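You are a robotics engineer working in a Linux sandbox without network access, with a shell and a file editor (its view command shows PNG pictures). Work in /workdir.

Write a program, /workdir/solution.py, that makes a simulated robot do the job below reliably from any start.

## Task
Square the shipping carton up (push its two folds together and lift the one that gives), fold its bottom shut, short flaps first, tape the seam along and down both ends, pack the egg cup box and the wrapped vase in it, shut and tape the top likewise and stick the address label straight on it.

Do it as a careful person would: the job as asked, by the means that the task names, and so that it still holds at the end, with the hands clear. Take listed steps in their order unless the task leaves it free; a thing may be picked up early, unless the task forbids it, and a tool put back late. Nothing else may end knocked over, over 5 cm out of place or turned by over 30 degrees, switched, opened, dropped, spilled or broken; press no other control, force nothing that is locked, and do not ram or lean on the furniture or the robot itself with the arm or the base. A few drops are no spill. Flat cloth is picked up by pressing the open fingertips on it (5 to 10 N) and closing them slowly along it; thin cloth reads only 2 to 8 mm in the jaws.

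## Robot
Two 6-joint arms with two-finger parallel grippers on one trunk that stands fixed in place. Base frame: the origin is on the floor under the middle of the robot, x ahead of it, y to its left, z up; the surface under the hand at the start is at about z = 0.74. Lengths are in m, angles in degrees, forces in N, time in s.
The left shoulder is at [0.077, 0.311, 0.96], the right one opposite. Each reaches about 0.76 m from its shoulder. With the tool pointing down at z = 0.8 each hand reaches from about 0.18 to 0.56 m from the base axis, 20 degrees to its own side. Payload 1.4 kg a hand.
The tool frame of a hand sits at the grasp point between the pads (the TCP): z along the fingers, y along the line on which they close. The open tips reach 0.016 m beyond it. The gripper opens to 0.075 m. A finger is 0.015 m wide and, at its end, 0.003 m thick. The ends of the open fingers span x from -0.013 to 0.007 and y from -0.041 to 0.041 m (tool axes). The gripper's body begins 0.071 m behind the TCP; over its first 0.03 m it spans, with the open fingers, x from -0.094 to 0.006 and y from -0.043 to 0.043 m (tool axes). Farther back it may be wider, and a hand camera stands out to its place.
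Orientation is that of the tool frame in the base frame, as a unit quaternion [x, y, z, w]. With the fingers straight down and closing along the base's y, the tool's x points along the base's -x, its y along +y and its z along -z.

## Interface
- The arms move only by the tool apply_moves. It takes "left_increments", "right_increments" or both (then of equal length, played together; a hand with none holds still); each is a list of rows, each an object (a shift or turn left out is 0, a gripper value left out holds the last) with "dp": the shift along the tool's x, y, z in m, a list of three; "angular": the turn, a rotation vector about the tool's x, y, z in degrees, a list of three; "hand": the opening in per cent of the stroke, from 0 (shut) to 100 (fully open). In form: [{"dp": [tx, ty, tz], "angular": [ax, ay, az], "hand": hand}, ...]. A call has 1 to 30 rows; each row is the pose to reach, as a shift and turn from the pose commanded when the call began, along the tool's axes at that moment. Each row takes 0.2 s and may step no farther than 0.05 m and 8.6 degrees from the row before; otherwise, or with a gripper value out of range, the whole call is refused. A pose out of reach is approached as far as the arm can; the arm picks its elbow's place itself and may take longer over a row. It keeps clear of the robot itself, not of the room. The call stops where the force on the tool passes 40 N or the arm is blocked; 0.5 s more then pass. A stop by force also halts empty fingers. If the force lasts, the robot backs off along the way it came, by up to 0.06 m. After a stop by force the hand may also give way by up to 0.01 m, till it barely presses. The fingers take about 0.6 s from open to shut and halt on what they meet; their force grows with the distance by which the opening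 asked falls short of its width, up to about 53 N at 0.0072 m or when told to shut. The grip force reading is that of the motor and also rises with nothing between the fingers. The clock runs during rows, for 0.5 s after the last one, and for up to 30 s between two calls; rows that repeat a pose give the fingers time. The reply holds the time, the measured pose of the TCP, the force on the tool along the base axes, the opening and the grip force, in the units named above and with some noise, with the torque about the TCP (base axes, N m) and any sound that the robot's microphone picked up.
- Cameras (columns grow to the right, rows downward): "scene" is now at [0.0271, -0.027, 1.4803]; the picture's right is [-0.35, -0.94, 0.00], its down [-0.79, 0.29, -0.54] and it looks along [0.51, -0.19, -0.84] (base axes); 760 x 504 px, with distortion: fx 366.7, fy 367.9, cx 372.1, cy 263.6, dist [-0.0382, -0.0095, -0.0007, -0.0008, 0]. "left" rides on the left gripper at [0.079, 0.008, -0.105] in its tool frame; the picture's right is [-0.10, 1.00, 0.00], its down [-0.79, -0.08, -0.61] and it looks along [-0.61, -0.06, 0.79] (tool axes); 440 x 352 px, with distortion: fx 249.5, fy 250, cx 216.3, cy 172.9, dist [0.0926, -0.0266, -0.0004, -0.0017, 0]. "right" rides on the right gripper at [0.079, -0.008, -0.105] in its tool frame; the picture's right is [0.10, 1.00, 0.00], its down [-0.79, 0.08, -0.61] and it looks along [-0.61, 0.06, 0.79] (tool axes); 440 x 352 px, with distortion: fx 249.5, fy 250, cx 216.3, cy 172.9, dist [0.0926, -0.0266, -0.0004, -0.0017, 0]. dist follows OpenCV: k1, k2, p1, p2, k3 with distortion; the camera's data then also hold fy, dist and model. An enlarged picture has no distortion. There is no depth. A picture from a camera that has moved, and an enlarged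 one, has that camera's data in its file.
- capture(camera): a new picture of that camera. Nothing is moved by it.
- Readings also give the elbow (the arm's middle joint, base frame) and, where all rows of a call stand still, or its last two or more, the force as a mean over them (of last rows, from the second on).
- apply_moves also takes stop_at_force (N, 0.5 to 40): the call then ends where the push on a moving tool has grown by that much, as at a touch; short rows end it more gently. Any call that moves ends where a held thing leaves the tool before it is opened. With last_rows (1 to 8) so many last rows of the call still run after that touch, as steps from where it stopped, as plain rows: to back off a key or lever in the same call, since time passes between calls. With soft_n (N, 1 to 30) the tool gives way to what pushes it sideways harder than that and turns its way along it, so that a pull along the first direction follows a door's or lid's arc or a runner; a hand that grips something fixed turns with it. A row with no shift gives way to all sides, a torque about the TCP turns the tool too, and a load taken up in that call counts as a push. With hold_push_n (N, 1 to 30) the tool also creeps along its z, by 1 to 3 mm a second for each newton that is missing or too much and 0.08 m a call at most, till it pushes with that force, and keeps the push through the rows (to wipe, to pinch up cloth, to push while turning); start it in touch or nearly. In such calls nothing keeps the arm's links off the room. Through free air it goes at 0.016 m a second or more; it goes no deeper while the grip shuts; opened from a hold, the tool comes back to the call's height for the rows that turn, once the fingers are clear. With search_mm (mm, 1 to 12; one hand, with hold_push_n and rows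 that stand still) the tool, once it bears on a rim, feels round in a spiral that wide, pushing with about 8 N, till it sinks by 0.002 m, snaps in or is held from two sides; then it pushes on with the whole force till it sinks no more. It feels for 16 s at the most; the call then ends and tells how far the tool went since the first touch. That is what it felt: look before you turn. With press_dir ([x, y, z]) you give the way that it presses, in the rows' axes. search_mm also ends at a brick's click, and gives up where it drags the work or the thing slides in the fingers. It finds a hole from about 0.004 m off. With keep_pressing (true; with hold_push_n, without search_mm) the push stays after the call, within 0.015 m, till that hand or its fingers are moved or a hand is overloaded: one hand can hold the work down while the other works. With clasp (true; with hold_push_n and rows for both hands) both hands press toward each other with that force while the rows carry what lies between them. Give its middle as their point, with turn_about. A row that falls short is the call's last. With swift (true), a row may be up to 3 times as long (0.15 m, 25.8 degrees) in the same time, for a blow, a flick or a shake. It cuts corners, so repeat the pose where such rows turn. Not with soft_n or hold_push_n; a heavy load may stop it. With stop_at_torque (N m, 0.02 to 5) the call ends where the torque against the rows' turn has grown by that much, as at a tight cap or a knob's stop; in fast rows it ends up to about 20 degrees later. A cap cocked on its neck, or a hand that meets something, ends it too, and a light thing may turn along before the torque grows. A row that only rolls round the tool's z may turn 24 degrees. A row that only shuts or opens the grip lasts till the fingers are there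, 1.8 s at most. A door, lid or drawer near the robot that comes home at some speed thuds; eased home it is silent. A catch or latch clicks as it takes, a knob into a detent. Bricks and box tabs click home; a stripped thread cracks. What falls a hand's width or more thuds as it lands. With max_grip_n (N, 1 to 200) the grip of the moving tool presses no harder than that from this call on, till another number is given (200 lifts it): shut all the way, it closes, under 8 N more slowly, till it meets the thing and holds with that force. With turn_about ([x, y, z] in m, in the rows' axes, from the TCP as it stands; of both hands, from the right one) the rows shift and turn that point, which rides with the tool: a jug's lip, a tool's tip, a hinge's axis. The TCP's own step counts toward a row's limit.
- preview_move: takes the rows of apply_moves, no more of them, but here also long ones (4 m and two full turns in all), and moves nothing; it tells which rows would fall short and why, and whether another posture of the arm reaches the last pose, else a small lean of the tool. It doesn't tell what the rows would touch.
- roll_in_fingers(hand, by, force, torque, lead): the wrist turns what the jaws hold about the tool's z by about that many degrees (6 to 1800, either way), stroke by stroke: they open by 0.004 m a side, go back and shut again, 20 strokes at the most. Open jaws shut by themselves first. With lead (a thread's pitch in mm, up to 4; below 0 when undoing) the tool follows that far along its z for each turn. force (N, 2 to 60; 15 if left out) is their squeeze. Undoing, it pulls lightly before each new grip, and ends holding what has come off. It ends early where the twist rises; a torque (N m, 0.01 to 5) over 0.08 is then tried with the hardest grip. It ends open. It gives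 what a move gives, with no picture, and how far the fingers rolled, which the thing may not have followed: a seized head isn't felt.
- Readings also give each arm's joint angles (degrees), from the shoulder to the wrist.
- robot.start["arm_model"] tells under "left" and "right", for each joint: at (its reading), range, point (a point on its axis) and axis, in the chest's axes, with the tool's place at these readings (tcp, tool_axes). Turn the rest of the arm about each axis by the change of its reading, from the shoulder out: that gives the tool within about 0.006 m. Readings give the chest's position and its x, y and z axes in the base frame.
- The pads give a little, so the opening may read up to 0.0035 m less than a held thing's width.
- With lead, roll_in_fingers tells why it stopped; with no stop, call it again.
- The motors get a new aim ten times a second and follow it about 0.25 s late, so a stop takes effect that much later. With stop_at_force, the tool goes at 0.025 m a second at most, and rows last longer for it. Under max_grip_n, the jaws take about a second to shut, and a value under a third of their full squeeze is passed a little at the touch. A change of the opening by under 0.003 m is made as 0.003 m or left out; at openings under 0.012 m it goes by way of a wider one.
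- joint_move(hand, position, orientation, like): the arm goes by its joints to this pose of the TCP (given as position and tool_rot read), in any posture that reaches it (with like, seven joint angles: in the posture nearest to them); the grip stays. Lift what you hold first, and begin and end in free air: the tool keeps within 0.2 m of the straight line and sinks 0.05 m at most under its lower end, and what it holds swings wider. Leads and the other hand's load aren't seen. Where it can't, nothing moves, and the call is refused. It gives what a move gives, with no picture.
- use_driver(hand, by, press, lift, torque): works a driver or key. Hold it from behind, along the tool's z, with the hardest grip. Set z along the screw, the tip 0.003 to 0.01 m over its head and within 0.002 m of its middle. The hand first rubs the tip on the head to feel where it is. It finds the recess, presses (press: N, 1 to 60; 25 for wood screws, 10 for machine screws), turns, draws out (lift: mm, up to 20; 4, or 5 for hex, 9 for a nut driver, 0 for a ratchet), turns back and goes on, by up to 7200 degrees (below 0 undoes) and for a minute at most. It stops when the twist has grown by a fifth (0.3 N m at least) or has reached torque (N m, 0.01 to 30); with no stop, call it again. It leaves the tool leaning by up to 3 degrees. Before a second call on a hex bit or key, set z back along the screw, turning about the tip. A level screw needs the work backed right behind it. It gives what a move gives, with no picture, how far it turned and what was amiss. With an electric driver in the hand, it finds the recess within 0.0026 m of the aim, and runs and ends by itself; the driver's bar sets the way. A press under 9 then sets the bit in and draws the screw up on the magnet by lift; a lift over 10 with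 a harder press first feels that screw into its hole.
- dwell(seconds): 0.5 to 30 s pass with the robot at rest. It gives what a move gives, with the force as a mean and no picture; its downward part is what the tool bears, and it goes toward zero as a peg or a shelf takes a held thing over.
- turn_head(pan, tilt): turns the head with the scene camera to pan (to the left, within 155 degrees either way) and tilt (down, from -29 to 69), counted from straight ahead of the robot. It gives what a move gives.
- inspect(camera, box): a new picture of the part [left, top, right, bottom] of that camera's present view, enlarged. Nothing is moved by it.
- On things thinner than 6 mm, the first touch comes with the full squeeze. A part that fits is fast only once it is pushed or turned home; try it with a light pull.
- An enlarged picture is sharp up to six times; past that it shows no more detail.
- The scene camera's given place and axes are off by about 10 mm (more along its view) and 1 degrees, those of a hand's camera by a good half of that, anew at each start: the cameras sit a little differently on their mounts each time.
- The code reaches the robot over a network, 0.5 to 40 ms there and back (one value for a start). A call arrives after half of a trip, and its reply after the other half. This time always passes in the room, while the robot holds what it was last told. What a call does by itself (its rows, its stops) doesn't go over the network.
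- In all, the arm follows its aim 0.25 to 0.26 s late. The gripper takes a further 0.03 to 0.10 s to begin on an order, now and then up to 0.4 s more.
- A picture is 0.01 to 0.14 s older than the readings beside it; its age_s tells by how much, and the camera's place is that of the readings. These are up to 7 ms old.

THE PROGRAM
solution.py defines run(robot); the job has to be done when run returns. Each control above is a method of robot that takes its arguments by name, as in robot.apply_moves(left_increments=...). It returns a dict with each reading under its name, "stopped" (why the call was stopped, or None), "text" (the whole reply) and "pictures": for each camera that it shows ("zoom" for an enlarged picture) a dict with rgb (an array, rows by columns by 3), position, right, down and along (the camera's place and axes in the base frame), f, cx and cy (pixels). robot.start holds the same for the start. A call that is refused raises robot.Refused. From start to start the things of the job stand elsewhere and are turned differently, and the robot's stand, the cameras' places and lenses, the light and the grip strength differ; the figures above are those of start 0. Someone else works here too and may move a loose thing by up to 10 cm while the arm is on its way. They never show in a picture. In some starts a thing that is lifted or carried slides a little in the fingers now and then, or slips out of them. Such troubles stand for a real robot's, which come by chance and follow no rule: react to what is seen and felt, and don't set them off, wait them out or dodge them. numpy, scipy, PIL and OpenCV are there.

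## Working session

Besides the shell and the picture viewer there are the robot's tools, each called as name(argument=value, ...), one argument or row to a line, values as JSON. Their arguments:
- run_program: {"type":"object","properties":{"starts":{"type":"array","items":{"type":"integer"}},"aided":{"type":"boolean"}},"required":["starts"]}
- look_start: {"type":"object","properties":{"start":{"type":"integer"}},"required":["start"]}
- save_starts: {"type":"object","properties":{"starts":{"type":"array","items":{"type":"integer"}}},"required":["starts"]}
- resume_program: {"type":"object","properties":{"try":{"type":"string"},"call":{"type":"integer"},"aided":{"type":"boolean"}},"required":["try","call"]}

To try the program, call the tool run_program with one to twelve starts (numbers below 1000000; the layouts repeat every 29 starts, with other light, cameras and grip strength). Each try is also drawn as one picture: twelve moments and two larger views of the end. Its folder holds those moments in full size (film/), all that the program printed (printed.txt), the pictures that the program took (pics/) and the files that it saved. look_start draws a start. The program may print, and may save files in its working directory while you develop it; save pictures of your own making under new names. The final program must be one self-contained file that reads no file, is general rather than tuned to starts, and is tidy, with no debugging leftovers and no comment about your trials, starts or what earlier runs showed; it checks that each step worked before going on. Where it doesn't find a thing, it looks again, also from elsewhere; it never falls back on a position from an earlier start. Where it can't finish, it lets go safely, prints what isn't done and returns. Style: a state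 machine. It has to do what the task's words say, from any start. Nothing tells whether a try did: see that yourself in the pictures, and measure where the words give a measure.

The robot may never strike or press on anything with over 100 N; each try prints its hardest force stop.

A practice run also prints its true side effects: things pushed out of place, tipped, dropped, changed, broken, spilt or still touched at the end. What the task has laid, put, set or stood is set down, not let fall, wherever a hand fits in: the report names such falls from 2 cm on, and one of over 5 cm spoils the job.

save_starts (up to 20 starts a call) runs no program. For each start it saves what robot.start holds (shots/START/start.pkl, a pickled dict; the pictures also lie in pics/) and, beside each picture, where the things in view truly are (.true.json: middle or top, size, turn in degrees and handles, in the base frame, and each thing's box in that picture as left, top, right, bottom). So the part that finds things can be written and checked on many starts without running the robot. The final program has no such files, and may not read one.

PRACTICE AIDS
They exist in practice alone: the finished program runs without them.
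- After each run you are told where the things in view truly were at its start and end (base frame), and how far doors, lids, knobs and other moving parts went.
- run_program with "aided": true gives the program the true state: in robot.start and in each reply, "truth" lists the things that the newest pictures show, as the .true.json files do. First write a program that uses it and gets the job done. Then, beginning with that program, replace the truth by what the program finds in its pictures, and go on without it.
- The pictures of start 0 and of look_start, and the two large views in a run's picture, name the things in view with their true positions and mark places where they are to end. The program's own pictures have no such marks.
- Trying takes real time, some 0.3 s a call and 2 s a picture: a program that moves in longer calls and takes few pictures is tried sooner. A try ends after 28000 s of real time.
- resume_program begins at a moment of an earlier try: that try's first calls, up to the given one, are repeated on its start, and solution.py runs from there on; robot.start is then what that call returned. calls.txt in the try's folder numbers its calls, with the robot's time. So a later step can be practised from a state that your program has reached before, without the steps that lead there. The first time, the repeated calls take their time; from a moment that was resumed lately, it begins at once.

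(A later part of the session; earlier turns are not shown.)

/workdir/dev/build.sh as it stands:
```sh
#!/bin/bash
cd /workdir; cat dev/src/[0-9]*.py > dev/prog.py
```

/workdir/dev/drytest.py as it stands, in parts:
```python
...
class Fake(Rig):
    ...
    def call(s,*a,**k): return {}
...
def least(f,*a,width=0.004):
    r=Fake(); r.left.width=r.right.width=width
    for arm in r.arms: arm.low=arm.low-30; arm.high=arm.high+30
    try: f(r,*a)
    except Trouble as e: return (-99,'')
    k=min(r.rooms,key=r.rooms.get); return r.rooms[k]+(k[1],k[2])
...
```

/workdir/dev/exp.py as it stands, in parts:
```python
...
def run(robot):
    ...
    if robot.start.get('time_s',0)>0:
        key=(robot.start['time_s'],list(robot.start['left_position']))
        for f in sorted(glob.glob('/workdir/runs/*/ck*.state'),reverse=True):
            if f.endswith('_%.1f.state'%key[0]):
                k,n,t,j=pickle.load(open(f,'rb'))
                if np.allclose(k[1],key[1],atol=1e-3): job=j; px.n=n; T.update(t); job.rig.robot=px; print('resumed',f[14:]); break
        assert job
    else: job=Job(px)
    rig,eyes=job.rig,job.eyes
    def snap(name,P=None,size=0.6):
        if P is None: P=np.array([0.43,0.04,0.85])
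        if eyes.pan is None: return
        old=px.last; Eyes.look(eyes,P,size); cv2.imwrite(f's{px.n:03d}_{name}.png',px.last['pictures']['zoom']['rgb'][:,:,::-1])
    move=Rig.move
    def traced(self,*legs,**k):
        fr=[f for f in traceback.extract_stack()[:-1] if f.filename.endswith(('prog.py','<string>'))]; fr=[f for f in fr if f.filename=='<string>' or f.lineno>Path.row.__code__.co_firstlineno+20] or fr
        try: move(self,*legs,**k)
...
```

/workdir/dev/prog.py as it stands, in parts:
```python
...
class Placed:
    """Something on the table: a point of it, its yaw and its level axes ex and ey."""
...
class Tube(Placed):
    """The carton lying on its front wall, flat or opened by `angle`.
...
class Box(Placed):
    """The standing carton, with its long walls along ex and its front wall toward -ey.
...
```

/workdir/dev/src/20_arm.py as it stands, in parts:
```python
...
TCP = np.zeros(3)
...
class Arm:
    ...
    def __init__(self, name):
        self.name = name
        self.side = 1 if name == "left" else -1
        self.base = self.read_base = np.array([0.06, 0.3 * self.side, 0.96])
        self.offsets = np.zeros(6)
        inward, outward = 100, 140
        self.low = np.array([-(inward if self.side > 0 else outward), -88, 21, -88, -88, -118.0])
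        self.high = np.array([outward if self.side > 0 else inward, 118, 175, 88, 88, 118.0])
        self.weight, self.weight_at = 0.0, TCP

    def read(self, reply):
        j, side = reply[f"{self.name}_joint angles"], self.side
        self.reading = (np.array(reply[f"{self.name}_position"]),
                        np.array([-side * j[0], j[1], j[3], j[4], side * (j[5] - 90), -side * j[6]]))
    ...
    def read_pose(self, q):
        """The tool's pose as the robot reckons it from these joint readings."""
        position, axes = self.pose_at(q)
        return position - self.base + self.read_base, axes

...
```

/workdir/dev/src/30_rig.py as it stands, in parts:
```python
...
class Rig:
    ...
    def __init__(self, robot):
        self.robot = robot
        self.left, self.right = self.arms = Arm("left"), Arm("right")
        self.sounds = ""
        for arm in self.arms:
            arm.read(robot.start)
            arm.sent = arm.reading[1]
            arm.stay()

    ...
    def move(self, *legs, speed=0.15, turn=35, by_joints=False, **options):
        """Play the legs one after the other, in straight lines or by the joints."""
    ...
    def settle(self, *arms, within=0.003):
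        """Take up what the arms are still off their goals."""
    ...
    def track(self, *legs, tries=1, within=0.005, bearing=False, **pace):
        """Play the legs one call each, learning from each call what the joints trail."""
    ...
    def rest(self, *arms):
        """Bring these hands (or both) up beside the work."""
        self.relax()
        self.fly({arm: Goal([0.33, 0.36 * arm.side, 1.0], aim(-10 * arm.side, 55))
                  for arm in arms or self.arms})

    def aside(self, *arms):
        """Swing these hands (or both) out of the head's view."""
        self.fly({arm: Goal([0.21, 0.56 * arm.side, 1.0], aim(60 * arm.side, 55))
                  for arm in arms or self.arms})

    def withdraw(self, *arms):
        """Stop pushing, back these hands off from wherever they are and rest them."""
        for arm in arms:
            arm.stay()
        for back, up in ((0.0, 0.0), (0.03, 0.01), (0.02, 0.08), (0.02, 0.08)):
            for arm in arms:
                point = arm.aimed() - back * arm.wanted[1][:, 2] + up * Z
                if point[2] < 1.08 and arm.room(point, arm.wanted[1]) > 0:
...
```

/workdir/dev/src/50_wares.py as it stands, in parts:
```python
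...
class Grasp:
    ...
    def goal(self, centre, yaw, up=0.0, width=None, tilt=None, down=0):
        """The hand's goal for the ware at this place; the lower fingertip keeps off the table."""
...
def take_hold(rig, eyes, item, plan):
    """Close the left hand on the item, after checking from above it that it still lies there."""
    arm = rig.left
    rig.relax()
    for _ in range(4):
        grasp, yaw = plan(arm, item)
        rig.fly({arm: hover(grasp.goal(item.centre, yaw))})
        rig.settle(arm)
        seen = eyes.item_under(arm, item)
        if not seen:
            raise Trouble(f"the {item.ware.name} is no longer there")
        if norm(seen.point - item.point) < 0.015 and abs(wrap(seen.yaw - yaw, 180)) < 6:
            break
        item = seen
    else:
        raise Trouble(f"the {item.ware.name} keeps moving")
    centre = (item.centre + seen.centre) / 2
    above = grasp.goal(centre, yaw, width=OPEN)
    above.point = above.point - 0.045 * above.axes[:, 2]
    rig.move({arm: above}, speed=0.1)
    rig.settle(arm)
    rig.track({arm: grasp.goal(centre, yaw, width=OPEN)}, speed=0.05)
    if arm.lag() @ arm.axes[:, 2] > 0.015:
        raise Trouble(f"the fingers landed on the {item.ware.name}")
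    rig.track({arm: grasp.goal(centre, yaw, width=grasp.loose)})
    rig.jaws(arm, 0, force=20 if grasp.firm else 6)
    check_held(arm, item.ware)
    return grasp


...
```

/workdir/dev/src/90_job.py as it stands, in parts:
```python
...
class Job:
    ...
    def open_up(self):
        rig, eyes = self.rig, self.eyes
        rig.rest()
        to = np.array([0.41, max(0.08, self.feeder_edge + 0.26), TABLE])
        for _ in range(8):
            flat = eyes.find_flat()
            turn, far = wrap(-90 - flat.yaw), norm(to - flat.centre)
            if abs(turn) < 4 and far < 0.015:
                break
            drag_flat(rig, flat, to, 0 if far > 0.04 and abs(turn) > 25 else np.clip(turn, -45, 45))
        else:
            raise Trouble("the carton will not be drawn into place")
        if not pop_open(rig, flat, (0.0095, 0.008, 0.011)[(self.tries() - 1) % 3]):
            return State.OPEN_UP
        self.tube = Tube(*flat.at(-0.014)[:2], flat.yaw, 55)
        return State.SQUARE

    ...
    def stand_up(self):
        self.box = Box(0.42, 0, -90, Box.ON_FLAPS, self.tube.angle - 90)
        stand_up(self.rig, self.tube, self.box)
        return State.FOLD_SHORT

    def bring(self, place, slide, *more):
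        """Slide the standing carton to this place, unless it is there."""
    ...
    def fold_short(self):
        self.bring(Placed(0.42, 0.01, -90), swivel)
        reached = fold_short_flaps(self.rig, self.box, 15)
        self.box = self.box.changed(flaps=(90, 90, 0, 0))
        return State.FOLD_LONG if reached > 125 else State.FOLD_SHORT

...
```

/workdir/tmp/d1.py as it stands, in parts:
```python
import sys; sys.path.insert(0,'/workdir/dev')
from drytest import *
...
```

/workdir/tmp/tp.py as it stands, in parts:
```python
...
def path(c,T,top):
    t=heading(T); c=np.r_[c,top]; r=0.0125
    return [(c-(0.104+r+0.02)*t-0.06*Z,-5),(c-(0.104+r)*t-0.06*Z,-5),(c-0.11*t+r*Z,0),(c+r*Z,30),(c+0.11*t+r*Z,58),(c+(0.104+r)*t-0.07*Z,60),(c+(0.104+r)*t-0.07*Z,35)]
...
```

```bash
cd /workdir; cat > tmp/d2.py <<'EOF'
import sys; sys.path.insert(0,'/workdir/dev')
from drytest import *
import inspect,prog
src=inspect.getsource(stand_up)
for yw in (135,125,115):
  for along in (0.018,0.04):
    exec(src.replace('+ 135','+ %d'%yw).replace('0.018',str(along)),prog.__dict__) if False else None
    code=compile('\n'*1400+src.replace('+ 135','+ %d'%yw).replace('0.018',str(along)),'prog.py','exec'); exec(code,prog.__dict__)
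    for tx in (0.42,0.405):
        print(yw,along,tx,[least(prog.stand_up,Tube(x,y,-90,a),Box(tx,0.0,-90,Box.ON_FLAPS)) for x,y,a in ((0.41,0.12,90),(0.435,0.12,92),(0.40,0.16,95),(0.42,0.10,82))])
EOF
python3 tmp/d2.py; cat tmp/d1.py; python3 tmp/d1.py
```

```text
135 0.018 0.42 [(-99, ''), (-99, ''), (-99, ''), (-99, '')]
135 0.018 0.405 [(7, '2+', 1415, 'r'), (9, '3+', 1422, 'r'), (9, '3+', 1422, 'r'), (0, '2+', 1415, 'r')]
135 0.04 0.42 [(-3, 'E', 1422, 'r'), (-3, 'E', 1422, 'r'), (-3, 'E', 1422, 'r'), (-3, '2+', 1415, 'r')]
135 0.04 0.405 [(3, '2+', 1415, 'r'), (6, '2+', 1415, 'r'), (8, '3+', 1422, 'r'), (-3, '2+', 1415, 'r')]
125 0.018 0.42 [(-99, ''), (-99, ''), (-99, ''), (-99, '')]
125 0.018 0.405 [(-99, ''), (-99, ''), (-99, ''), (-99, '')]
125 0.04 0.42 [(-99, ''), (-99, ''), (-99, ''), (-99, '')]
125 0.04 0.405 [(-99, ''), (-99, ''), (-99, ''), (-99, '')]
115 0.018 0.42 [(-99, ''), (-99, ''), (-99, ''), (-99, '')]
115 0.018 0.405 [(-99, ''), (-99, ''), (-99, ''), (-99, '')]
115 0.04 0.42 [(-99, ''), (-99, ''), (-99, ''), (-99, '')]
115 0.04 0.405 [(-99, ''), (-99, ''), (-99, ''), (-99, '')]
import sys; sys.path.insert(0,'/workdir/dev')
from drytest import *
for y in(0.25,0.285): t(pop_open,Tube(0.42,y,-90),50)
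for y in(0.125,0.14): t(set_square,Tube(0.42,y,-90,40),1)
t(shove,Tube(0.42,0.26,-90,40),Tube(0.42,0.125,-90))
for high in(0.179,0.11):
    print(high)
    t(fold_short_flaps,Box(0.42,0.01,-90,high),1)
    t(swivel,Box(0.42,0.01,-90,high),Placed(0.435,0.015,-32))
    t(fold_long_flaps,Box(0.435,0.015,-32,high),1)
    def tape(r,box,held):
        r.fly({r.right:Goal([0.5,-0.25,1.05],aim(40,0))}); T=Taping(r,box,held); T.approach(); w=T.where
        T.where=lambda:(w()[0]-0.01*(w()[1]>0.01 and w()[0]>0.11),w()[1]-0.01*(w()[0]<-0.112))
        T.up_the_end(); T.along_the_seam(); T.down_the_end(); T.cut()
    for out in(0.095,0.12): t(tape,Box(0.435,0.015,-32,high),HeldGun(out))
t(swing,Box(0.435,0.015,-32,0.179),Placed(0.43,0.14,20),3)
t(turn_over,Box(0.43,0.14,20,0.179))
for side in(1,-1): t(lay_in,Grasp(VASE,15,0,0.015),Box(0.41,0.15,17,0.11),side,width=0.046)
t(swivel,Box(0.41,0.15,17,0.11),Placed(0.42,0.01,-90))
t(swing,Box(0.435,0.015,-32,0.11),Placed(0.45,0.02,22),3)
for l in((0.32,-0.35,14),(0.514,-0.329,-7),(0.35,-0.25,-32),(0.44,-0.28,32),(0.35,-0.27,-25),(0.49,-0.21,6)): t(peel_label,Label(*l))
for r in(90,-90): t(lay_label,Label(0.457,0.0,22,0.111),r)
TROUBLE the right hand cannot reach [ 0.42 -0.12 25.74] [1354, 336]
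pop_open   []
TROUBLE the right hand cannot reach [ 0.42 -0.08 25.74] [1354, 336]
pop_open   []
set_square   []
set_square   []
shove   []
0.179
fold_short_flaps   []
swivel   []
fold_long_flaps   []
tape   []
tape   []
0.11
fold_short_flaps   []
swivel   []
fold_long_flaps   []
tape   [(('roll', 1721, 'r'), (0, 'B')), (('cut', 1796, 'r'), (7, 'B'))]
tape   [(('roll', 1721, 'r'), (2, 'B'))]
swing   []
turn_over   []
lay_in   []
lay_in   []
swivel   []
swing   []
peel_label   []
peel_label   []
peel_label   []
peel_label   []
peel_label   []
peel_label   []
lay_label   []
lay_label   []
```

```bash
cd /workdir; sed -i 's/pop_open,Tube(0.42,y,-90),50/pop_open,Tube(0.425,y,-90),0.009/' tmp/d1.py; cat > tmp/d2.py <<'EOF'
import sys; sys.path.insert(0,'/workdir/dev')
from drytest import *
import inspect,prog
src=inspect.getsource(stand_up)
for yw in (135,143,150):
  for along in (0.018,0.035):
    code=compile('\n'*1400+src.replace('+ 135','+ %d'%yw).replace('0.018',str(along)),'prog.py','exec'); exec(code,prog.__dict__)
    for tx,ty in ((0.41,0),(0.40,0),(0.39,0),(0.405,0.02),(0.405,-0.02)):
        print(yw,along,tx,ty,*['%d%s@%d'%least(prog.stand_up,Tube(x,y,-90,a),Box(tx,ty,-90,Box.ON_FLAPS))[:3] if least(prog.stand_up,Tube(x,y,-90,a),Box(tx,ty,-90,Box.ON_FLAPS))[0]>-99 else 'x' for x,y,a in ((0.415,0.12,90),(0.445,0.12,92),(0.43,0.16,95),(0.43,0.10,82))])
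EOF
python3 tmp/d2.py; python3 tmp/d1.py | head -2; for r in 097_start15; do grep -A14 "== STAND_UP" runs/$r/trace.txt | cut -c1-170; done
```

```text
135 0.018 0.41 0 5E@1422 5E@1422 5E@1422 12+@1415
135 0.018 0.4 0 72+@1415 112+@1415 9B@1417 12+@1415
135 0.018 0.39 0 72+@1415 112+@1415 9B@1417 12+@1415
135 0.018 0.405 0.02 4E@1422 4E@1422 4E@1422 12+@1415
135 0.018 0.405 -0.02 72+@1415 83+@1422 83+@1422 12+@1415
135 0.035 0.41 0 42+@1415 63+@1422 63+@1422 -22+@1415
135 0.035 0.4 0 42+@1415 82+@1415 103+@1422 -22+@1415
135 0.035 0.39 0 42+@1415 82+@1415 11B@1417 -22+@1415
135 0.035 0.405 0.02 42+@1415 82+@1415 93+@1422 -22+@1415
135 0.035 0.405 -0.02 42+@1415 73+@1422 73+@1422 -22+@1415
143 0.018 0.41 0 32+@1415 72+@1415 9B@1417 -22+@1415
143 0.018 0.4 0 32+@1415 72+@1415 9B@1417 -22+@1415
143 0.018 0.39 0 32+@1415 72+@1415 9B@1417 -22+@1415
143 0.018 0.405 0.02 32+@1415 72+@1415 9B@1417 -22+@1415
143 0.018 0.405 -0.02 32+@1415 72+@1415 9B@1417 -22+@1415
143 0.035 0.41 0 02+@1415 42+@1415 10B@1417 -52+@1415
143 0.035 0.4 0 02+@1415 42+@1415 10B@1417 -52+@1415
143 0.035 0.39 0 02+@1415 42+@1415 10B@1417 -52+@1415
143 0.035 0.405 0.02 02+@1415 42+@1415 10B@1417 -52+@1415
143 0.035 0.405 -0.02 02+@1415 42+@1415 10B@1417 -52+@1415
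150 0.018 0.41 0 02+@1415 43-@1417 83-@1417 -42+@1415
150 0.018 0.4 0 02+@1415 43-@1417 83-@1417 -42+@1415
150 0.018 0.39 0 02+@1415 43-@1417 83-@1417 -42+@1415
150 0.018 0.405 0.02 02+@1415 43-@1417 83-@1417 -42+@1415
150 0.018 0.405 -0.02 02+@1415 43-@1417 83-@1417 -42+@1415
150 0.035 0.41 0 -33-@1417 22+@1415 63-@1417 -62+@1415
150 0.035 0.4 0 -33-@1417 22+@1415 63-@1417 -62+@1415
150 0.035 0.39 0 -33-@1417 22+@1415 63-@1417 -62+@1415
150 0.035 0.405 0.02 -33-@1417 22+@1415 63-@1417 -62+@1415
150 0.035 0.405 -0.02 -33-@1417 22+@1415 63-@1417 -62+@1415
pop_open   []
pop_open   [(('pop_open', 1370, 'l'), (3, '3+'))]
== STAND_UP 179
180 stand_up:1420 | r [0.284,-0.062,0.944] d[22,-21,-3] r5 F[0,1,1] w43.4
181 stand_up:1422 | r [0.299,-0.039,0.886] d[18,-26,-16] r7 F[1,0,1] w43.4
182 stand_up:1423 | r [0.305,-0.028,0.908] d[24,-15,6] r5 F[0,-1,0] w43.4
183 stand_up:1423 | r [0.304,-0.026,0.909] d[24,-14,7] r5 F[0,0,-1] w43.4
184 stand_up:1423 | r [0.303,-0.029,0.902] d[22,-17,0] r5 F[1,1,-2] w43.4
185 stand_up:1424 | r [0.325,0.013,0.882] d[-4,1,-7] r2 F[-1,-1,2] w43.4
186 stand_up:1425 | r [0.328,0.014,0.887] d[0,1,-2] r1 F[0,0,-1] w43.4
187 stand_up:1426 | r [0.332,0.018,0.906] d[3,6,17] r4 F[0,0,0] w2.8
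188 stand_up:1429 | r [0.506,-0.016,0.99] d[15,2,23] r7 F[-3,-2,3] w2.9
189 stand_up:1432 | r [0.493,-0.02,0.971] d[2,-2,7] r1 F[4,1,4] w2.9
190 stand_up:1433 | r [0.494,-0.02,0.97] d[3,-2,5] r2 F[2,0,1] w37.9
191 stand_up:1434 | r [0.495,-0.069,1.015] d[4,-2,1] r1 F[-1,-1,0] w37.9
192 stand_up:1435 | r [0.326,-0.356,1.001] d[-4,4,1] r1 F[0,-1,0] w37.9
== FOLD_SHORT 194
```

```bash
cd /workdir; python3 - <<'EOF'
import re
def sub(p,a,b,n=1):
    s=open('dev/src/'+p).read(); assert a in s,(p,a); open('dev/src/'+p,'w').write(s.replace(a,b) if n==0 else s.replace(a,b,n))
sub('90_job.py','Box(0.42, 0, -90, Box.ON_FLAPS','Box(0.4, 0, -90, Box.ON_FLAPS')
sub('90_job.py','to = np.array([0.41, max','to = np.array([0.42, max')
sub('90_job.py','self.bring(Placed(0.42, 0.01, -90), swivel)','self.bring(Placed(0.412, 0.005, -90), swivel)')
sub('50_wares.py','''    rig.track({arm: grasp.goal(centre, yaw, width=grasp.loose)})
''','''    rig.move({arm: grasp.goal(centre, yaw, width=grasp.loose)})
    rig.settle(arm)
''')
sub('20_arm.py','''        self.weight, self.weight_at = 0.0, TCP

    def read(self, reply):
        j, side = reply[f"{self.name}_joint angles"], self.side
''','''        self.weight, self.weight_at, self.adrift = 0.0, TCP, False

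    def read(self, reply):
        self.posture = j = reply[f"{self.name}_joint angles"]
        side = self.side
''')
sub('30_rig.py','''            for arm in self.arms:
                arm.sent = arm.reading[1]
            lost''','''            for arm in self.arms:
                arm.sent, arm.adrift = arm.reading[1], True
            lost''')
sub('30_rig.py','''                  for arm in arms or self.arms})

    def aside''','''                  for arm in arms or self.arms})
        for arm in arms or self.arms:
            self.anchor(arm)

    def anchor(self, arm):
        """After a stop, what the arm was last told is known only roughly: tell it anew."""
        if arm.adrift:
            position, axes = arm.read_pose(arm.sent)
            position = position + arm.reading[0] - arm.read_pose(arm.reading[1])[0]
            self.call("joint_move", hand=arm.name, position=position.tolist(), like=list(arm.posture),
                      orientation=Rotation.from_matrix(axes).as_quat().tolist())
            arm.adrift = False

    def aside''')
EOF
sh dev/build.sh; cat > tmp/d2.py <<'EOF'
import sys; sys.path.insert(0,'/workdir/dev')
from drytest import *
for h in (0.179,0.11):
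  print([least(fold_short_flaps,Box(x,y,a,h),1) for x,y,a in ((0.395,0,-90),(0.43,0.0,-90),(0.41,0.022,-85),(0.41,-0.012,-95))])
  print([least(swivel,Box(x,y,a,h),Placed(0.435,0.015,-32)) for x,y,a in ((0.395,0,-90),(0.43,0.0,-90),(0.41,0.022,-85),(0.41,-0.012,-95))])
print([least(pop_open,Tube(x,y,-90),0.009) for x in(0.405,0.42,0.435) for y in (0.24,0.3)])
print([least(set_square,Tube(x,y,-90,50),1) for x in(0.405,0.42,0.44) for y in (0.115,0.16)])
EOF
python3 tmp/d2.py; sed -i 's/^    rig,eyes=job.rig,job.eyes/    rig,eyes=job.rig,job.eyes\n    fresh=Job(px)\n    for o,f in ((job,fresh),(rig,fresh.rig),(eyes,fresh.eyes),*zip(rig.arms,fresh.rig.arms)):\n        for k,v in vars(f).items(): vars(o).setdefault(k,v)/' dev/exp.py
```

```text
[(36, 'B', 1496, 'l'), (36, '3+', 1503, 'l'), (34, '3+', 1503, 'r'), (33, '3+', 1503, 'l')]
[(23, '3+', 1516, 'l'), (9, 'E', 1516, 'l'), (25, '3+', 1516, 'l'), (7, 'E', 1516, 'l')]
[(36, 'B', 1496, 'l'), (39, '3+', 1504, 'l'), (36, 'B', 1496, 'r'), (37, 'B', 1496, 'l')]
[(39, '3+', 1526, 'l'), (32, '3+', 1516, 'l'), (39, '3+', 1526, 'l'), (29, '3+', 1516, 'l')]
[(14, '3+', 1383, 'l'), (3, '3+', 1383, 'l'), (12, '3+', 1383, 'l'), (1, '3+', 1383, 'l'), (10, '3+', 1383, 'l'), (-2, '3+', 1383, 'l')]
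[(22, '4+', 1423, 'r'), (23, '4+', 1423, 'r'), (22, '4+', 1423, 'r'), (23, '4+', 1423, 'r'), (22, '4+', 1423, 'r'), (23, '4+', 1423, 'r')]
```

resume_program(
  try="107_start0",
  call=168,
  aided=true,
)

```text
start 0: the program ran to its end; ended at 549 s after 238 calls; force stops 0; side effects: parcel gun is still touched; picture: runs/109_start0/film.png
truly, at the start (base frame, m): shipping carton middle [0.418, -0.008, 0.742], turned -100.0 degrees; egg cup box middle [0.435, 0.176, 0.763], turned -57.0 degrees; shipping carton inside top [0.372, 0.001, 0.813], turned -100.0 degrees; wrapped vase middle [0.605, 0.137, 0.762], turned 7.0 degrees; address label middle [0.317, -0.351, 0.815], turned -76.0 degrees; shipping carton back bottom flap middle [0.305, -0.129, 0.751], turned to 0.0 degrees (shut 90.0, open 0.0); shipping carton back wall middle [0.393, -0.146, 0.751], turned to 178.0 degrees (shut 90.0, open 0.0); shipping carton front bottom flap middle [0.331, 0.008, 0.742], turned to 0.0 degrees (shut 90.0, open 0.0); shipping carton left bottom flap middle [0.34, 0.037, 0.748], turned to 0.0 degrees (shut 90.0, open 0.0); shipping carton back top flap middle [0.48, -0.162, 0.751], turned to 0.0 degrees (shut 90.0, open 0.0); label feeder middle [0.342, -0.344, 0.777], turned -76.0 degrees; shipping carton left wall middle [0.424, 0.022, 0.748], turned to 2.0 degrees (shut 90.0, open 0.0); shipping carton front top flap middle [0.506, -0.024, 0.742], turned to 0.0 degrees (shut 90.0, open 0.0); shipping carton left top flap middle [0.507, 0.006, 0.748], turned to 0.0 degrees (shut 90.0, open 0.0); red tape gun middle [0.593, -0.413, 0.769], turned 114.0 degrees
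truly, at the end (base frame, m): shipping carton middle [0.389, -0.134, 0.742], turned 1.0 degrees; shipping carton inside top [0.391, -0.181, 0.813], turned 1.0 degrees; wrapped vase middle [0.415, 0.487, 0.762], turned 41.0 degrees; red tape gun middle [0.286, -0.385, 0.978], turned -170.0 degrees; label feeder middle [0.342, -0.344, 0.777], turned -76.0 degrees; shipping carton back bottom flap middle [0.397, -0.187, 0.85], turned to 90.3 degrees (shut 90.0, open 0.0); shipping carton left bottom flap middle [0.328, -0.185, 0.812], turned to 90.0 degrees (shut 90.0, open 0.0); shipping carton back wall middle [0.396, -0.134, 0.885], turned to 92.7 degrees (shut 90.0, open 0.0); shipping carton front bottom flap middle [0.391, -0.187, 0.777], turned to 90.3 degrees (shut 90.0, open 0.0); shipping carton left wall middle [0.291, -0.137, 0.814], turned to 87.3 degrees (shut 90.0, open 0.0); shipping carton right wall middle [0.495, -0.131, 0.814], turned to 87.3 degrees (shut 90.0, open 0.0); shipping carton back top flap middle [0.394, -0.045, 0.884], turned to 1.3 degrees (shut 90.0, open 0.0); shipping carton left top flap middle [0.289, -0.052, 0.814], turned to -0.0 degrees (shut 90.0, open 0.0); shipping carton right top flap middle [0.492, -0.046, 0.813], turned to 0.0 degrees (shut 90.0, open 0.0); shipping carton front top flap middle [0.387, -0.045, 0.743], turned to 1.3 degrees (shut 90.0, open 0.0)
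truly, parts that move: shipping carton back bottom flap turns from 90 (shut) to 0 (open) degrees: 0 at the start, -15.9 to 90.4 on the way, 90.3 at the end; shipping carton back wall turns from 90 (shut) to 0 (open) degrees: 178 at the start, 87.3 to 178 on the way, 92.7 at the end; shipping carton front bottom flap turns from 90 (shut) to 0 (open) degrees: 0 at the start, -1.8 to 90.4 on the way, 90.3 at the end; shipping carton left bottom flap turns from 90 (shut) to 0 (open) degrees: 0 at the start, 0 to 150.5 on the way, 90 at the end; shipping carton back top flap turns from 90 (shut) to 0 (open) degrees: 0 at the start, -1.6 to 2.2 on the way, 1.3 at the end; shipping carton left wall turns from 90 (shut) to 0 (open) degrees: 2 at the start, 2 to 92.7 on the way, 87.3 at the end; shipping carton front top flap turns from 90 (shut) to 0 (open) degrees: 0 at the start, 0 to 4.7 on the way, 1.3 at the end; shipping carton left top flap turns from 90 (shut) to 0 (open) degrees: 0 at the start, 0 to 0 on the way, -0 at the end
resumed 107_start0/ck168_SQUARE_215.7.state
Trouble while trying to tape the seam: the move was stopped: stopped in row 8 (left hand): the arm was blocked (hand on something outside); the commanded pose is now the measured one.
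  ~ 360 heard: snap
Trouble while trying to tape the seam: the left hand is held off its way.
Trouble while trying to tape the seam: the left hand is held off its way.
Trouble while trying to tape the seam: the left hand is held off its way.
 SQUARE@168 STAND_UP@171 FOLD_SHORT@187 FOLD_LONG@223 TAKE_GUN@260 TAKE_GUN@278 TAKE_GUN@297 TAPE@319 TAPE@364 TAPE@377 TAPE@391 -> TAPE 404 567s bb=90 fb=90 lb=90 lw=87 rb=90 front [0.389, -0.134, 0.742] 1/0
```

```bash
cd /workdir; sed -n '/== FOLD_LONG/,/== TAPE 377/p' runs/109_start0/trace.txt | grep -v "fold_long_flaps\|swivel" | cut -c1-150
```

```text
== FOLD_LONG 223
224 find_box ([0.409, 0.007], -90) skew -1 flaps [90.0, 90.0, 2.0, -3.0] err [-2.0, -1.0] -1.0 lb=90 lw=88 rb=90 front [0.339, 0.01, 0.864] -89/90
236 find_box ([0.43, 0.016], -32) skew -3 flaps [90.0, 90.0, -1.0, -2.0] err [-2.0, -1.0] -1.0 lb=90 lw=87 rb=90 front [0.392, -0.043, 0.864] -31/90
== TAKE_GUN 260
261 find_box ([0.431, 0.015], -32) skew -3 flaps [90.0, 90.0, 53.0, 53.0] err [-1.0, -1.0] -0.8 bb=53 fb=53 lb=90 lw=87 rb=90 front [0.392, -0.044, 0.
262 take_gun:2034 | r [0.21,-0.559,0.997] d[0,1,-3] r1 F[-1,1,0] w0.0
264 find_gun ([0.561, -0.385], -67) err [-10.0, -1.0] -1.3
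265 take_gun:2036 | r [0.328,-0.361,1.003] d[-2,-1,3] r1 F[1,-1,1] w0.0
266 drag_gun:1638 | r [0.532,-0.423,0.866] d[-7,2,-8] r2 F[-1,2,0] w0.0
267 drag_gun:1639 | r [0.562,-0.428,0.808] d[-6,1,-6] r1 F[-2,0,0] w0.0
268 drag_gun:1640 | r [0.564,-0.431,0.833] d[5,-2,6] r1 F[-2,1,0] w0.0
269 drag_gun:1640 | r [0.561,-0.429,0.829] d[2,-1,2] r1 F[0,0,1] w0.0
270 drag_gun:1641 | r [0.576,-0.431,0.794] d[-2,0,0] r1 F[-4,0,9] w0.0
271 drag_gun:1642 | r [0.57,-0.432,0.793] d[2,-2,-1] r1 F[4,-3,8] w0.0
272 drag_gun:1642 | r [0.556,-0.43,0.793] d[-2,-1,-1] r1 F[5,-1,6] w0.0
273 drag_gun:1642 | r [0.556,-0.43,0.793] d[-2,-1,-1] r1 F[3,-2,5] w0.0
274 drag_gun:1643 | r [0.558,-0.43,0.794] d[0,-2,0] r1 F[0,0,5] w0.0
275 drag_gun:1645 | r [0.521,-0.424,0.873] d[2,-2,-1] r1 F[2,0,-2] w0.0
276 drag_gun:1646 | r [0.332,-0.362,1.003] d[2,-2,3] r1 F[1,-1,1] w0.0
== TAKE_GUN 278
279 find_box ([0.431, 0.015], -32) skew -3 flaps [85.0, 90.0, 54.0, 54.0] err [-1.0, -1.0] -1.1 bb=53 fb=53 lb=90 lw=87 rb=90 front [0.392, -0.044, 0.
280 take_gun:2034 | r [0.206,-0.56,0.993] d[-4,0,-7] r1 F[-2,1,-2] w0.0
282 find_gun ([0.555, -0.382], -69) err [-10.0, -1.0] -0.2
283 take_gun:2036 | r [0.328,-0.361,1.002] d[-2,-1,2] r0 F[1,-1,0] w0.0
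284 drag_gun:1638 | r [0.53,-0.421,0.869] d[-3,1,-5] r1 F[-2,0,1] w0.0
285 drag_gun:1639 | r [0.556,-0.427,0.809] d[-6,0,-5] r1 F[-1,0,-1] w0.0
286 drag_gun:1640 | r [0.555,-0.428,0.829] d[2,-2,2] r1 F[-3,0,0] w0.0
287 drag_gun:1640 | r [0.556,-0.426,0.83] d[3,-1,3] r1 F[-1,0,1] w0.0
288 drag_gun:1640 | r [0.555,-0.426,0.83] d[3,-1,3] r1 F[-1,0,1] w0.0
289 drag_gun:1641 | r [0.568,-0.428,0.794] d[-4,1,0] r1 F[-4,0,11] w0.0
290 drag_gun:1642 | r [0.566,-0.428,0.793] d[4,-1,-1] r1 F[5,-1,8] w0.0
291 drag_gun:1642 | r [0.551,-0.425,0.793] d[-1,0,-1] r0 F[4,-2,8] w0.0
292 drag_gun:1642 | r [0.551,-0.425,0.793] d[-1,1,-1] r0 F[3,-1,6] w0.0
293 drag_gun:1643 | r [0.554,-0.424,0.794] d[2,1,0] r1 F[1,-2,5] w0.0
294 drag_gun:1645 | r [0.515,-0.42,0.874] d[3,-1,0] r1 F[2,0,0] w0.0
295 drag_gun:1646 | r [0.331,-0.36,1.003] d[1,0,3] r2 F[0,-1,2] w0.0
== TAKE_GUN 297
298 find_box ([0.431, 0.015], -32) skew -3 flaps [85.0, 90.0, 54.0, 53.0] err [-1.0, -1.0] -0.8 bb=53 fb=53 lb=90 lw=87 rb=90 front [0.392, -0.044, 0.
299 take_gun:2034 | r [0.207,-0.558,0.995] d[-3,2,-5] r1 F[0,2,-1] w0.0
301 find_gun ([0.543, -0.376], -71) err [-10.0, 0.0] -0.6
302 take_gun:2036 | r [0.33,-0.361,1.002] d[0,-1,2] r1 F[2,-1,1] w0.0
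303 lift_gun:1665 | r [0.542,-0.478,0.832] d[-3,-2,1] r1 F[-3,2,-1] w74.8
304 lift_gun:1666 | r [0.568,-0.466,0.762] d[-5,0,-1] r1 F[-4,1,0] w74.8
305 lift_gun:1667 | r [0.596,-0.461,0.799] d[1,-3,3] r1 F[-3,2,1] w74.8
306 lift_gun:1667 | r [0.598,-0.459,0.797] d[3,-1,1] r0 F[-3,3,0] w74.8
307 lift_gun:1667 | r [0.596,-0.458,0.797] d[1,0,1] r0 F[1,0,0] w74.8
308 lift_gun:1668 | r [0.57,-0.464,0.742] d[-8,0,-3] r1 F[-7,1,4] w74.9
309 lift_gun:1668 | r [0.578,-0.464,0.742] d[1,1,-3] r0 F[-2,0,0] w74.8
310 lift_gun:1668 | r [0.584,-0.462,0.742] d[-2,-1,0] r0 F[-6,1,3] w74.8
311 lift_gun:1668 | r [0.601,-0.454,0.742] d[4,4,1] r1 F[-3,1,1] w74.8
312 lift_gun:1668 | r [0.598,-0.456,0.742] d[2,2,1] r1 F[0,0,1] w74.8
313 lift_gun:1669 | r [0.601,-0.454,0.742] d[5,4,1] r1 F[3,-1,5] w42.1
314 lift_gun:1671 | r [0.609,-0.451,0.765] d[4,3,0] r1 F[3,0,4] w35.6
315 lift_gun:1677 | r [0.581,-0.458,0.823] d[0,5,-13] r1 F[4,-2,-4] w21.8
316 lift_gun:1683 | r [0.54,-0.479,0.9] d[1,-1,-16] r1 F[2,-1,-4] w21.8
317 lift_gun:1684 | r [0.502,-0.251,1.042] d[2,-1,-8] r1 F[2,-1,-4] w21.8
== TAPE 319
320 hold:1739 | l [0.388,0.041,0.991] d[0,-1,-6] r1 F[-1,1,-2] w45.2
321 hold:1740 | l [0.382,0.047,1.008] d[2,0,-2] r0 F[-1,-1,0] w45.2
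322 hold:1739 | l [0.388,0.044,0.964] d[-1,2,2] r0 F[0,0,1] w45.2
323 hold:1741 | l [0.391,0.04,0.924] d[2,-1,2] r1 F[-1,1,17] w44.7
324 approach:1750 | r [0.563,-0.064,0.954] d[1,3,-6] r0 F[-3,0,-4] w21.8
325 approach:1751 | r [0.595,-0.086,1.153] d[2,2,-8] r1 F[-2,0,-6] w21.8
326 approach:1751 | r [0.595,-0.086,1.156] d[2,1,-5] r1 F[-1,0,-6] w21.8
327 approach:1751 | r [0.595,-0.089,1.157] d[2,-2,-4] r0 F[2,1,-4] w21.8
328 gun_in_hand False [ 0.092 -0.013  1.95 ]true out 0.086 deep -0.008 swing 3
329 up_the_end:1755 | r [0.55,-0.067,0.881] d[-3,-4,9] r1 F[1,0,-4] w21.8
330 up_the_end:1756 | r [0.591,-0.071,1.081] d[-1,0,10] r1 F[0,0,-3] w21.8
331 up_the_end:1756 | r [0.592,-0.071,1.075] d[0,0,5] r1 F[0,0,-3] w21.8
332 up_the_end:1756 | r [0.593,-0.07,1.071] d[1,0,0] r1 F[-1,0,-4] w21.8
333 up_the_end:1757 | r [0.522,-0.045,0.859] d[-7,2,-13] r2 F[4,-1,-4] w21.8
334 roll:1734 | r [0.519,-0.044,0.866] d[-4,-1,-6] r1 F[6,-2,-4] w21.8
335 roll:1734 | r [0.521,-0.041,0.881] d[0,0,-3] r0 F[4,-4,-7] w21.8
336 roll:1734 | r [0.52,-0.042,0.896] d[0,0,0] r0 F[4,-2,-7] w21.8
337 roll:1734 | r [0.52,-0.041,0.907] d[-1,0,-1] r0 F[4,-4,-7] w21.8
338 roll:1734 | r [0.492,-0.026,0.925] d[-29,16,12] r5 F[0,0,-2] w21.8
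339 up_the_end:1770 | r [0.476,-0.022,0.924] d[-10,-3,-8] r3 F[2,1,0] w21.8
340 roll:1734 | r [0.466,-0.017,0.924] d[-6,-6,-9] r2 F[3,0,0] w21.8
341 roll:1734 | r [0.452,-0.005,0.924] d[-5,-3,-8] r2 F[3,0,1] w21.8
342 roll:1734 | r [0.439,0.004,0.924] d[-4,-3,-9] r1 F[1,1,0] w21.8
343 unhold:1745 | l [0.383,0.044,0.983] d[4,-3,8] r2 F[0,0,-1] w45.2
344 along_the_seam:1777 | l [0.573,0.167,0.977] d[2,4,-2] r1 F[-4,-1,-1] w0.0
345 roll:1734 | r [0.417,0.021,0.922] d[-5,1,-1] r1 F[1,1,1] w21.8
346 roll:1734 | r [0.396,0.035,0.922] d[-5,1,-2] r1 F[1,1,2] w21.8
347 roll:1734 | r [0.378,0.045,0.921] d[-2,-2,-3] r1 F[0,0,2] w21.8
348 roll:1734 | r [0.359,0.059,0.92] d[-1,0,-4] r1 F[0,0,3] w21.8
349 hold:1739 | l [0.481,-0.007,0.991] d[-2,-2,-6] r1 F[2,-2,1] w0.0
350 hold:1740 | l [0.478,0.005,1.004] d[0,0,-3] r1 F[2,0,0] w0.0
351 hold:1740 | l [0.477,0.005,1.01] d[0,0,3] r0 F[3,-1,1] w0.0
352 hold:1739 | l [0.479,-0.005,0.969] d[-4,1,7] r0 F[1,0,1] w0.0
353 hold:1740 | l [0.48,0.004,0.975] d[2,-2,3] r1 F[0,-1,1] w0.0
354 hold:1740 | l [0.478,0.005,0.971] d[0,0,-1] r0 F[-1,0,-1] w0.0
355 hold:1741 | l [0.49,-0.011,0.928] d[0,0,0] r0 F[-1,0,2] w0.0
356 recover:1942 | l [0.485,0.001,0.938] d[0,-1,0] r0 F[-1,2,1] w0.0
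357 recover:1942 | r [0.259,0.139,1.078] d[0,0,2] r0 F[1,-1,-4] w21.8
358 recover:1942 | l [0.473,0.023,0.96] d[-1,1,-7] r1 F[2,-1,0] w0.0
359 recover:1942 | l [0.469,0.035,1.055] d[1,-2,-4] r1 F[-1,0,0] w0.0
360 recover:1942 | l [0.328,0.362,1.007] d[-2,2,7] r1 F[1,-1,1] w0.0 | r [0.328,-0.36,0.998] d[-2,0,-2] r0 F[1,0,-5] w21.8
== TAPE 364
365 hold:1739 | l [0.385,0.042,0.994] d[-3,0,-3] r1 F[-2,2,-1] w44.7
366 hold:1740 | l [0.38,0.048,1.008] d[0,0,-1] r0 F[-2,0,-1] w44.7
367 hold:1739 | l [0.386,0.044,0.958] d[-2,3,-4] r1 F[0,0,1] w44.7
368 hold:1740 | l [0.381,0.046,0.974] d[2,-1,-1] r0 F[1,-1,0] w44.7
369 hold:1741 | l [0.341,0.079,0.862] d[-47,37,-60] r16 F[0,-1,0] w44.7
370 recover:1942 | l [0.335,0.082,0.877] d[0,0,1] r0 F[0,0,0] w44.7
371 recover:1942 | r [0.328,-0.359,1.0] d[0,0,0] r0 F[0,1,-4] w21.8
372 recover:1942 | l [0.325,0.087,0.914] d[0,-1,0] r0 F[-1,1,-1] w44.7
373 recover:1942 | r [0.31,-0.362,1.034] d[0,0,0] r0 F[0,1,-5] w21.8
374 recover:1942 | l [0.319,0.09,1.013] d[2,-2,1] r1 F[0,0,-1] w44.7
375 recover:1942 | l [0.327,0.362,1.001] d[-3,2,1] r1 F[1,0,1] w44.7 | r [0.329,-0.361,0.997] d[-1,-1,-3] r1 F[-1,-1,-3] w21.8
== TAPE 377
```

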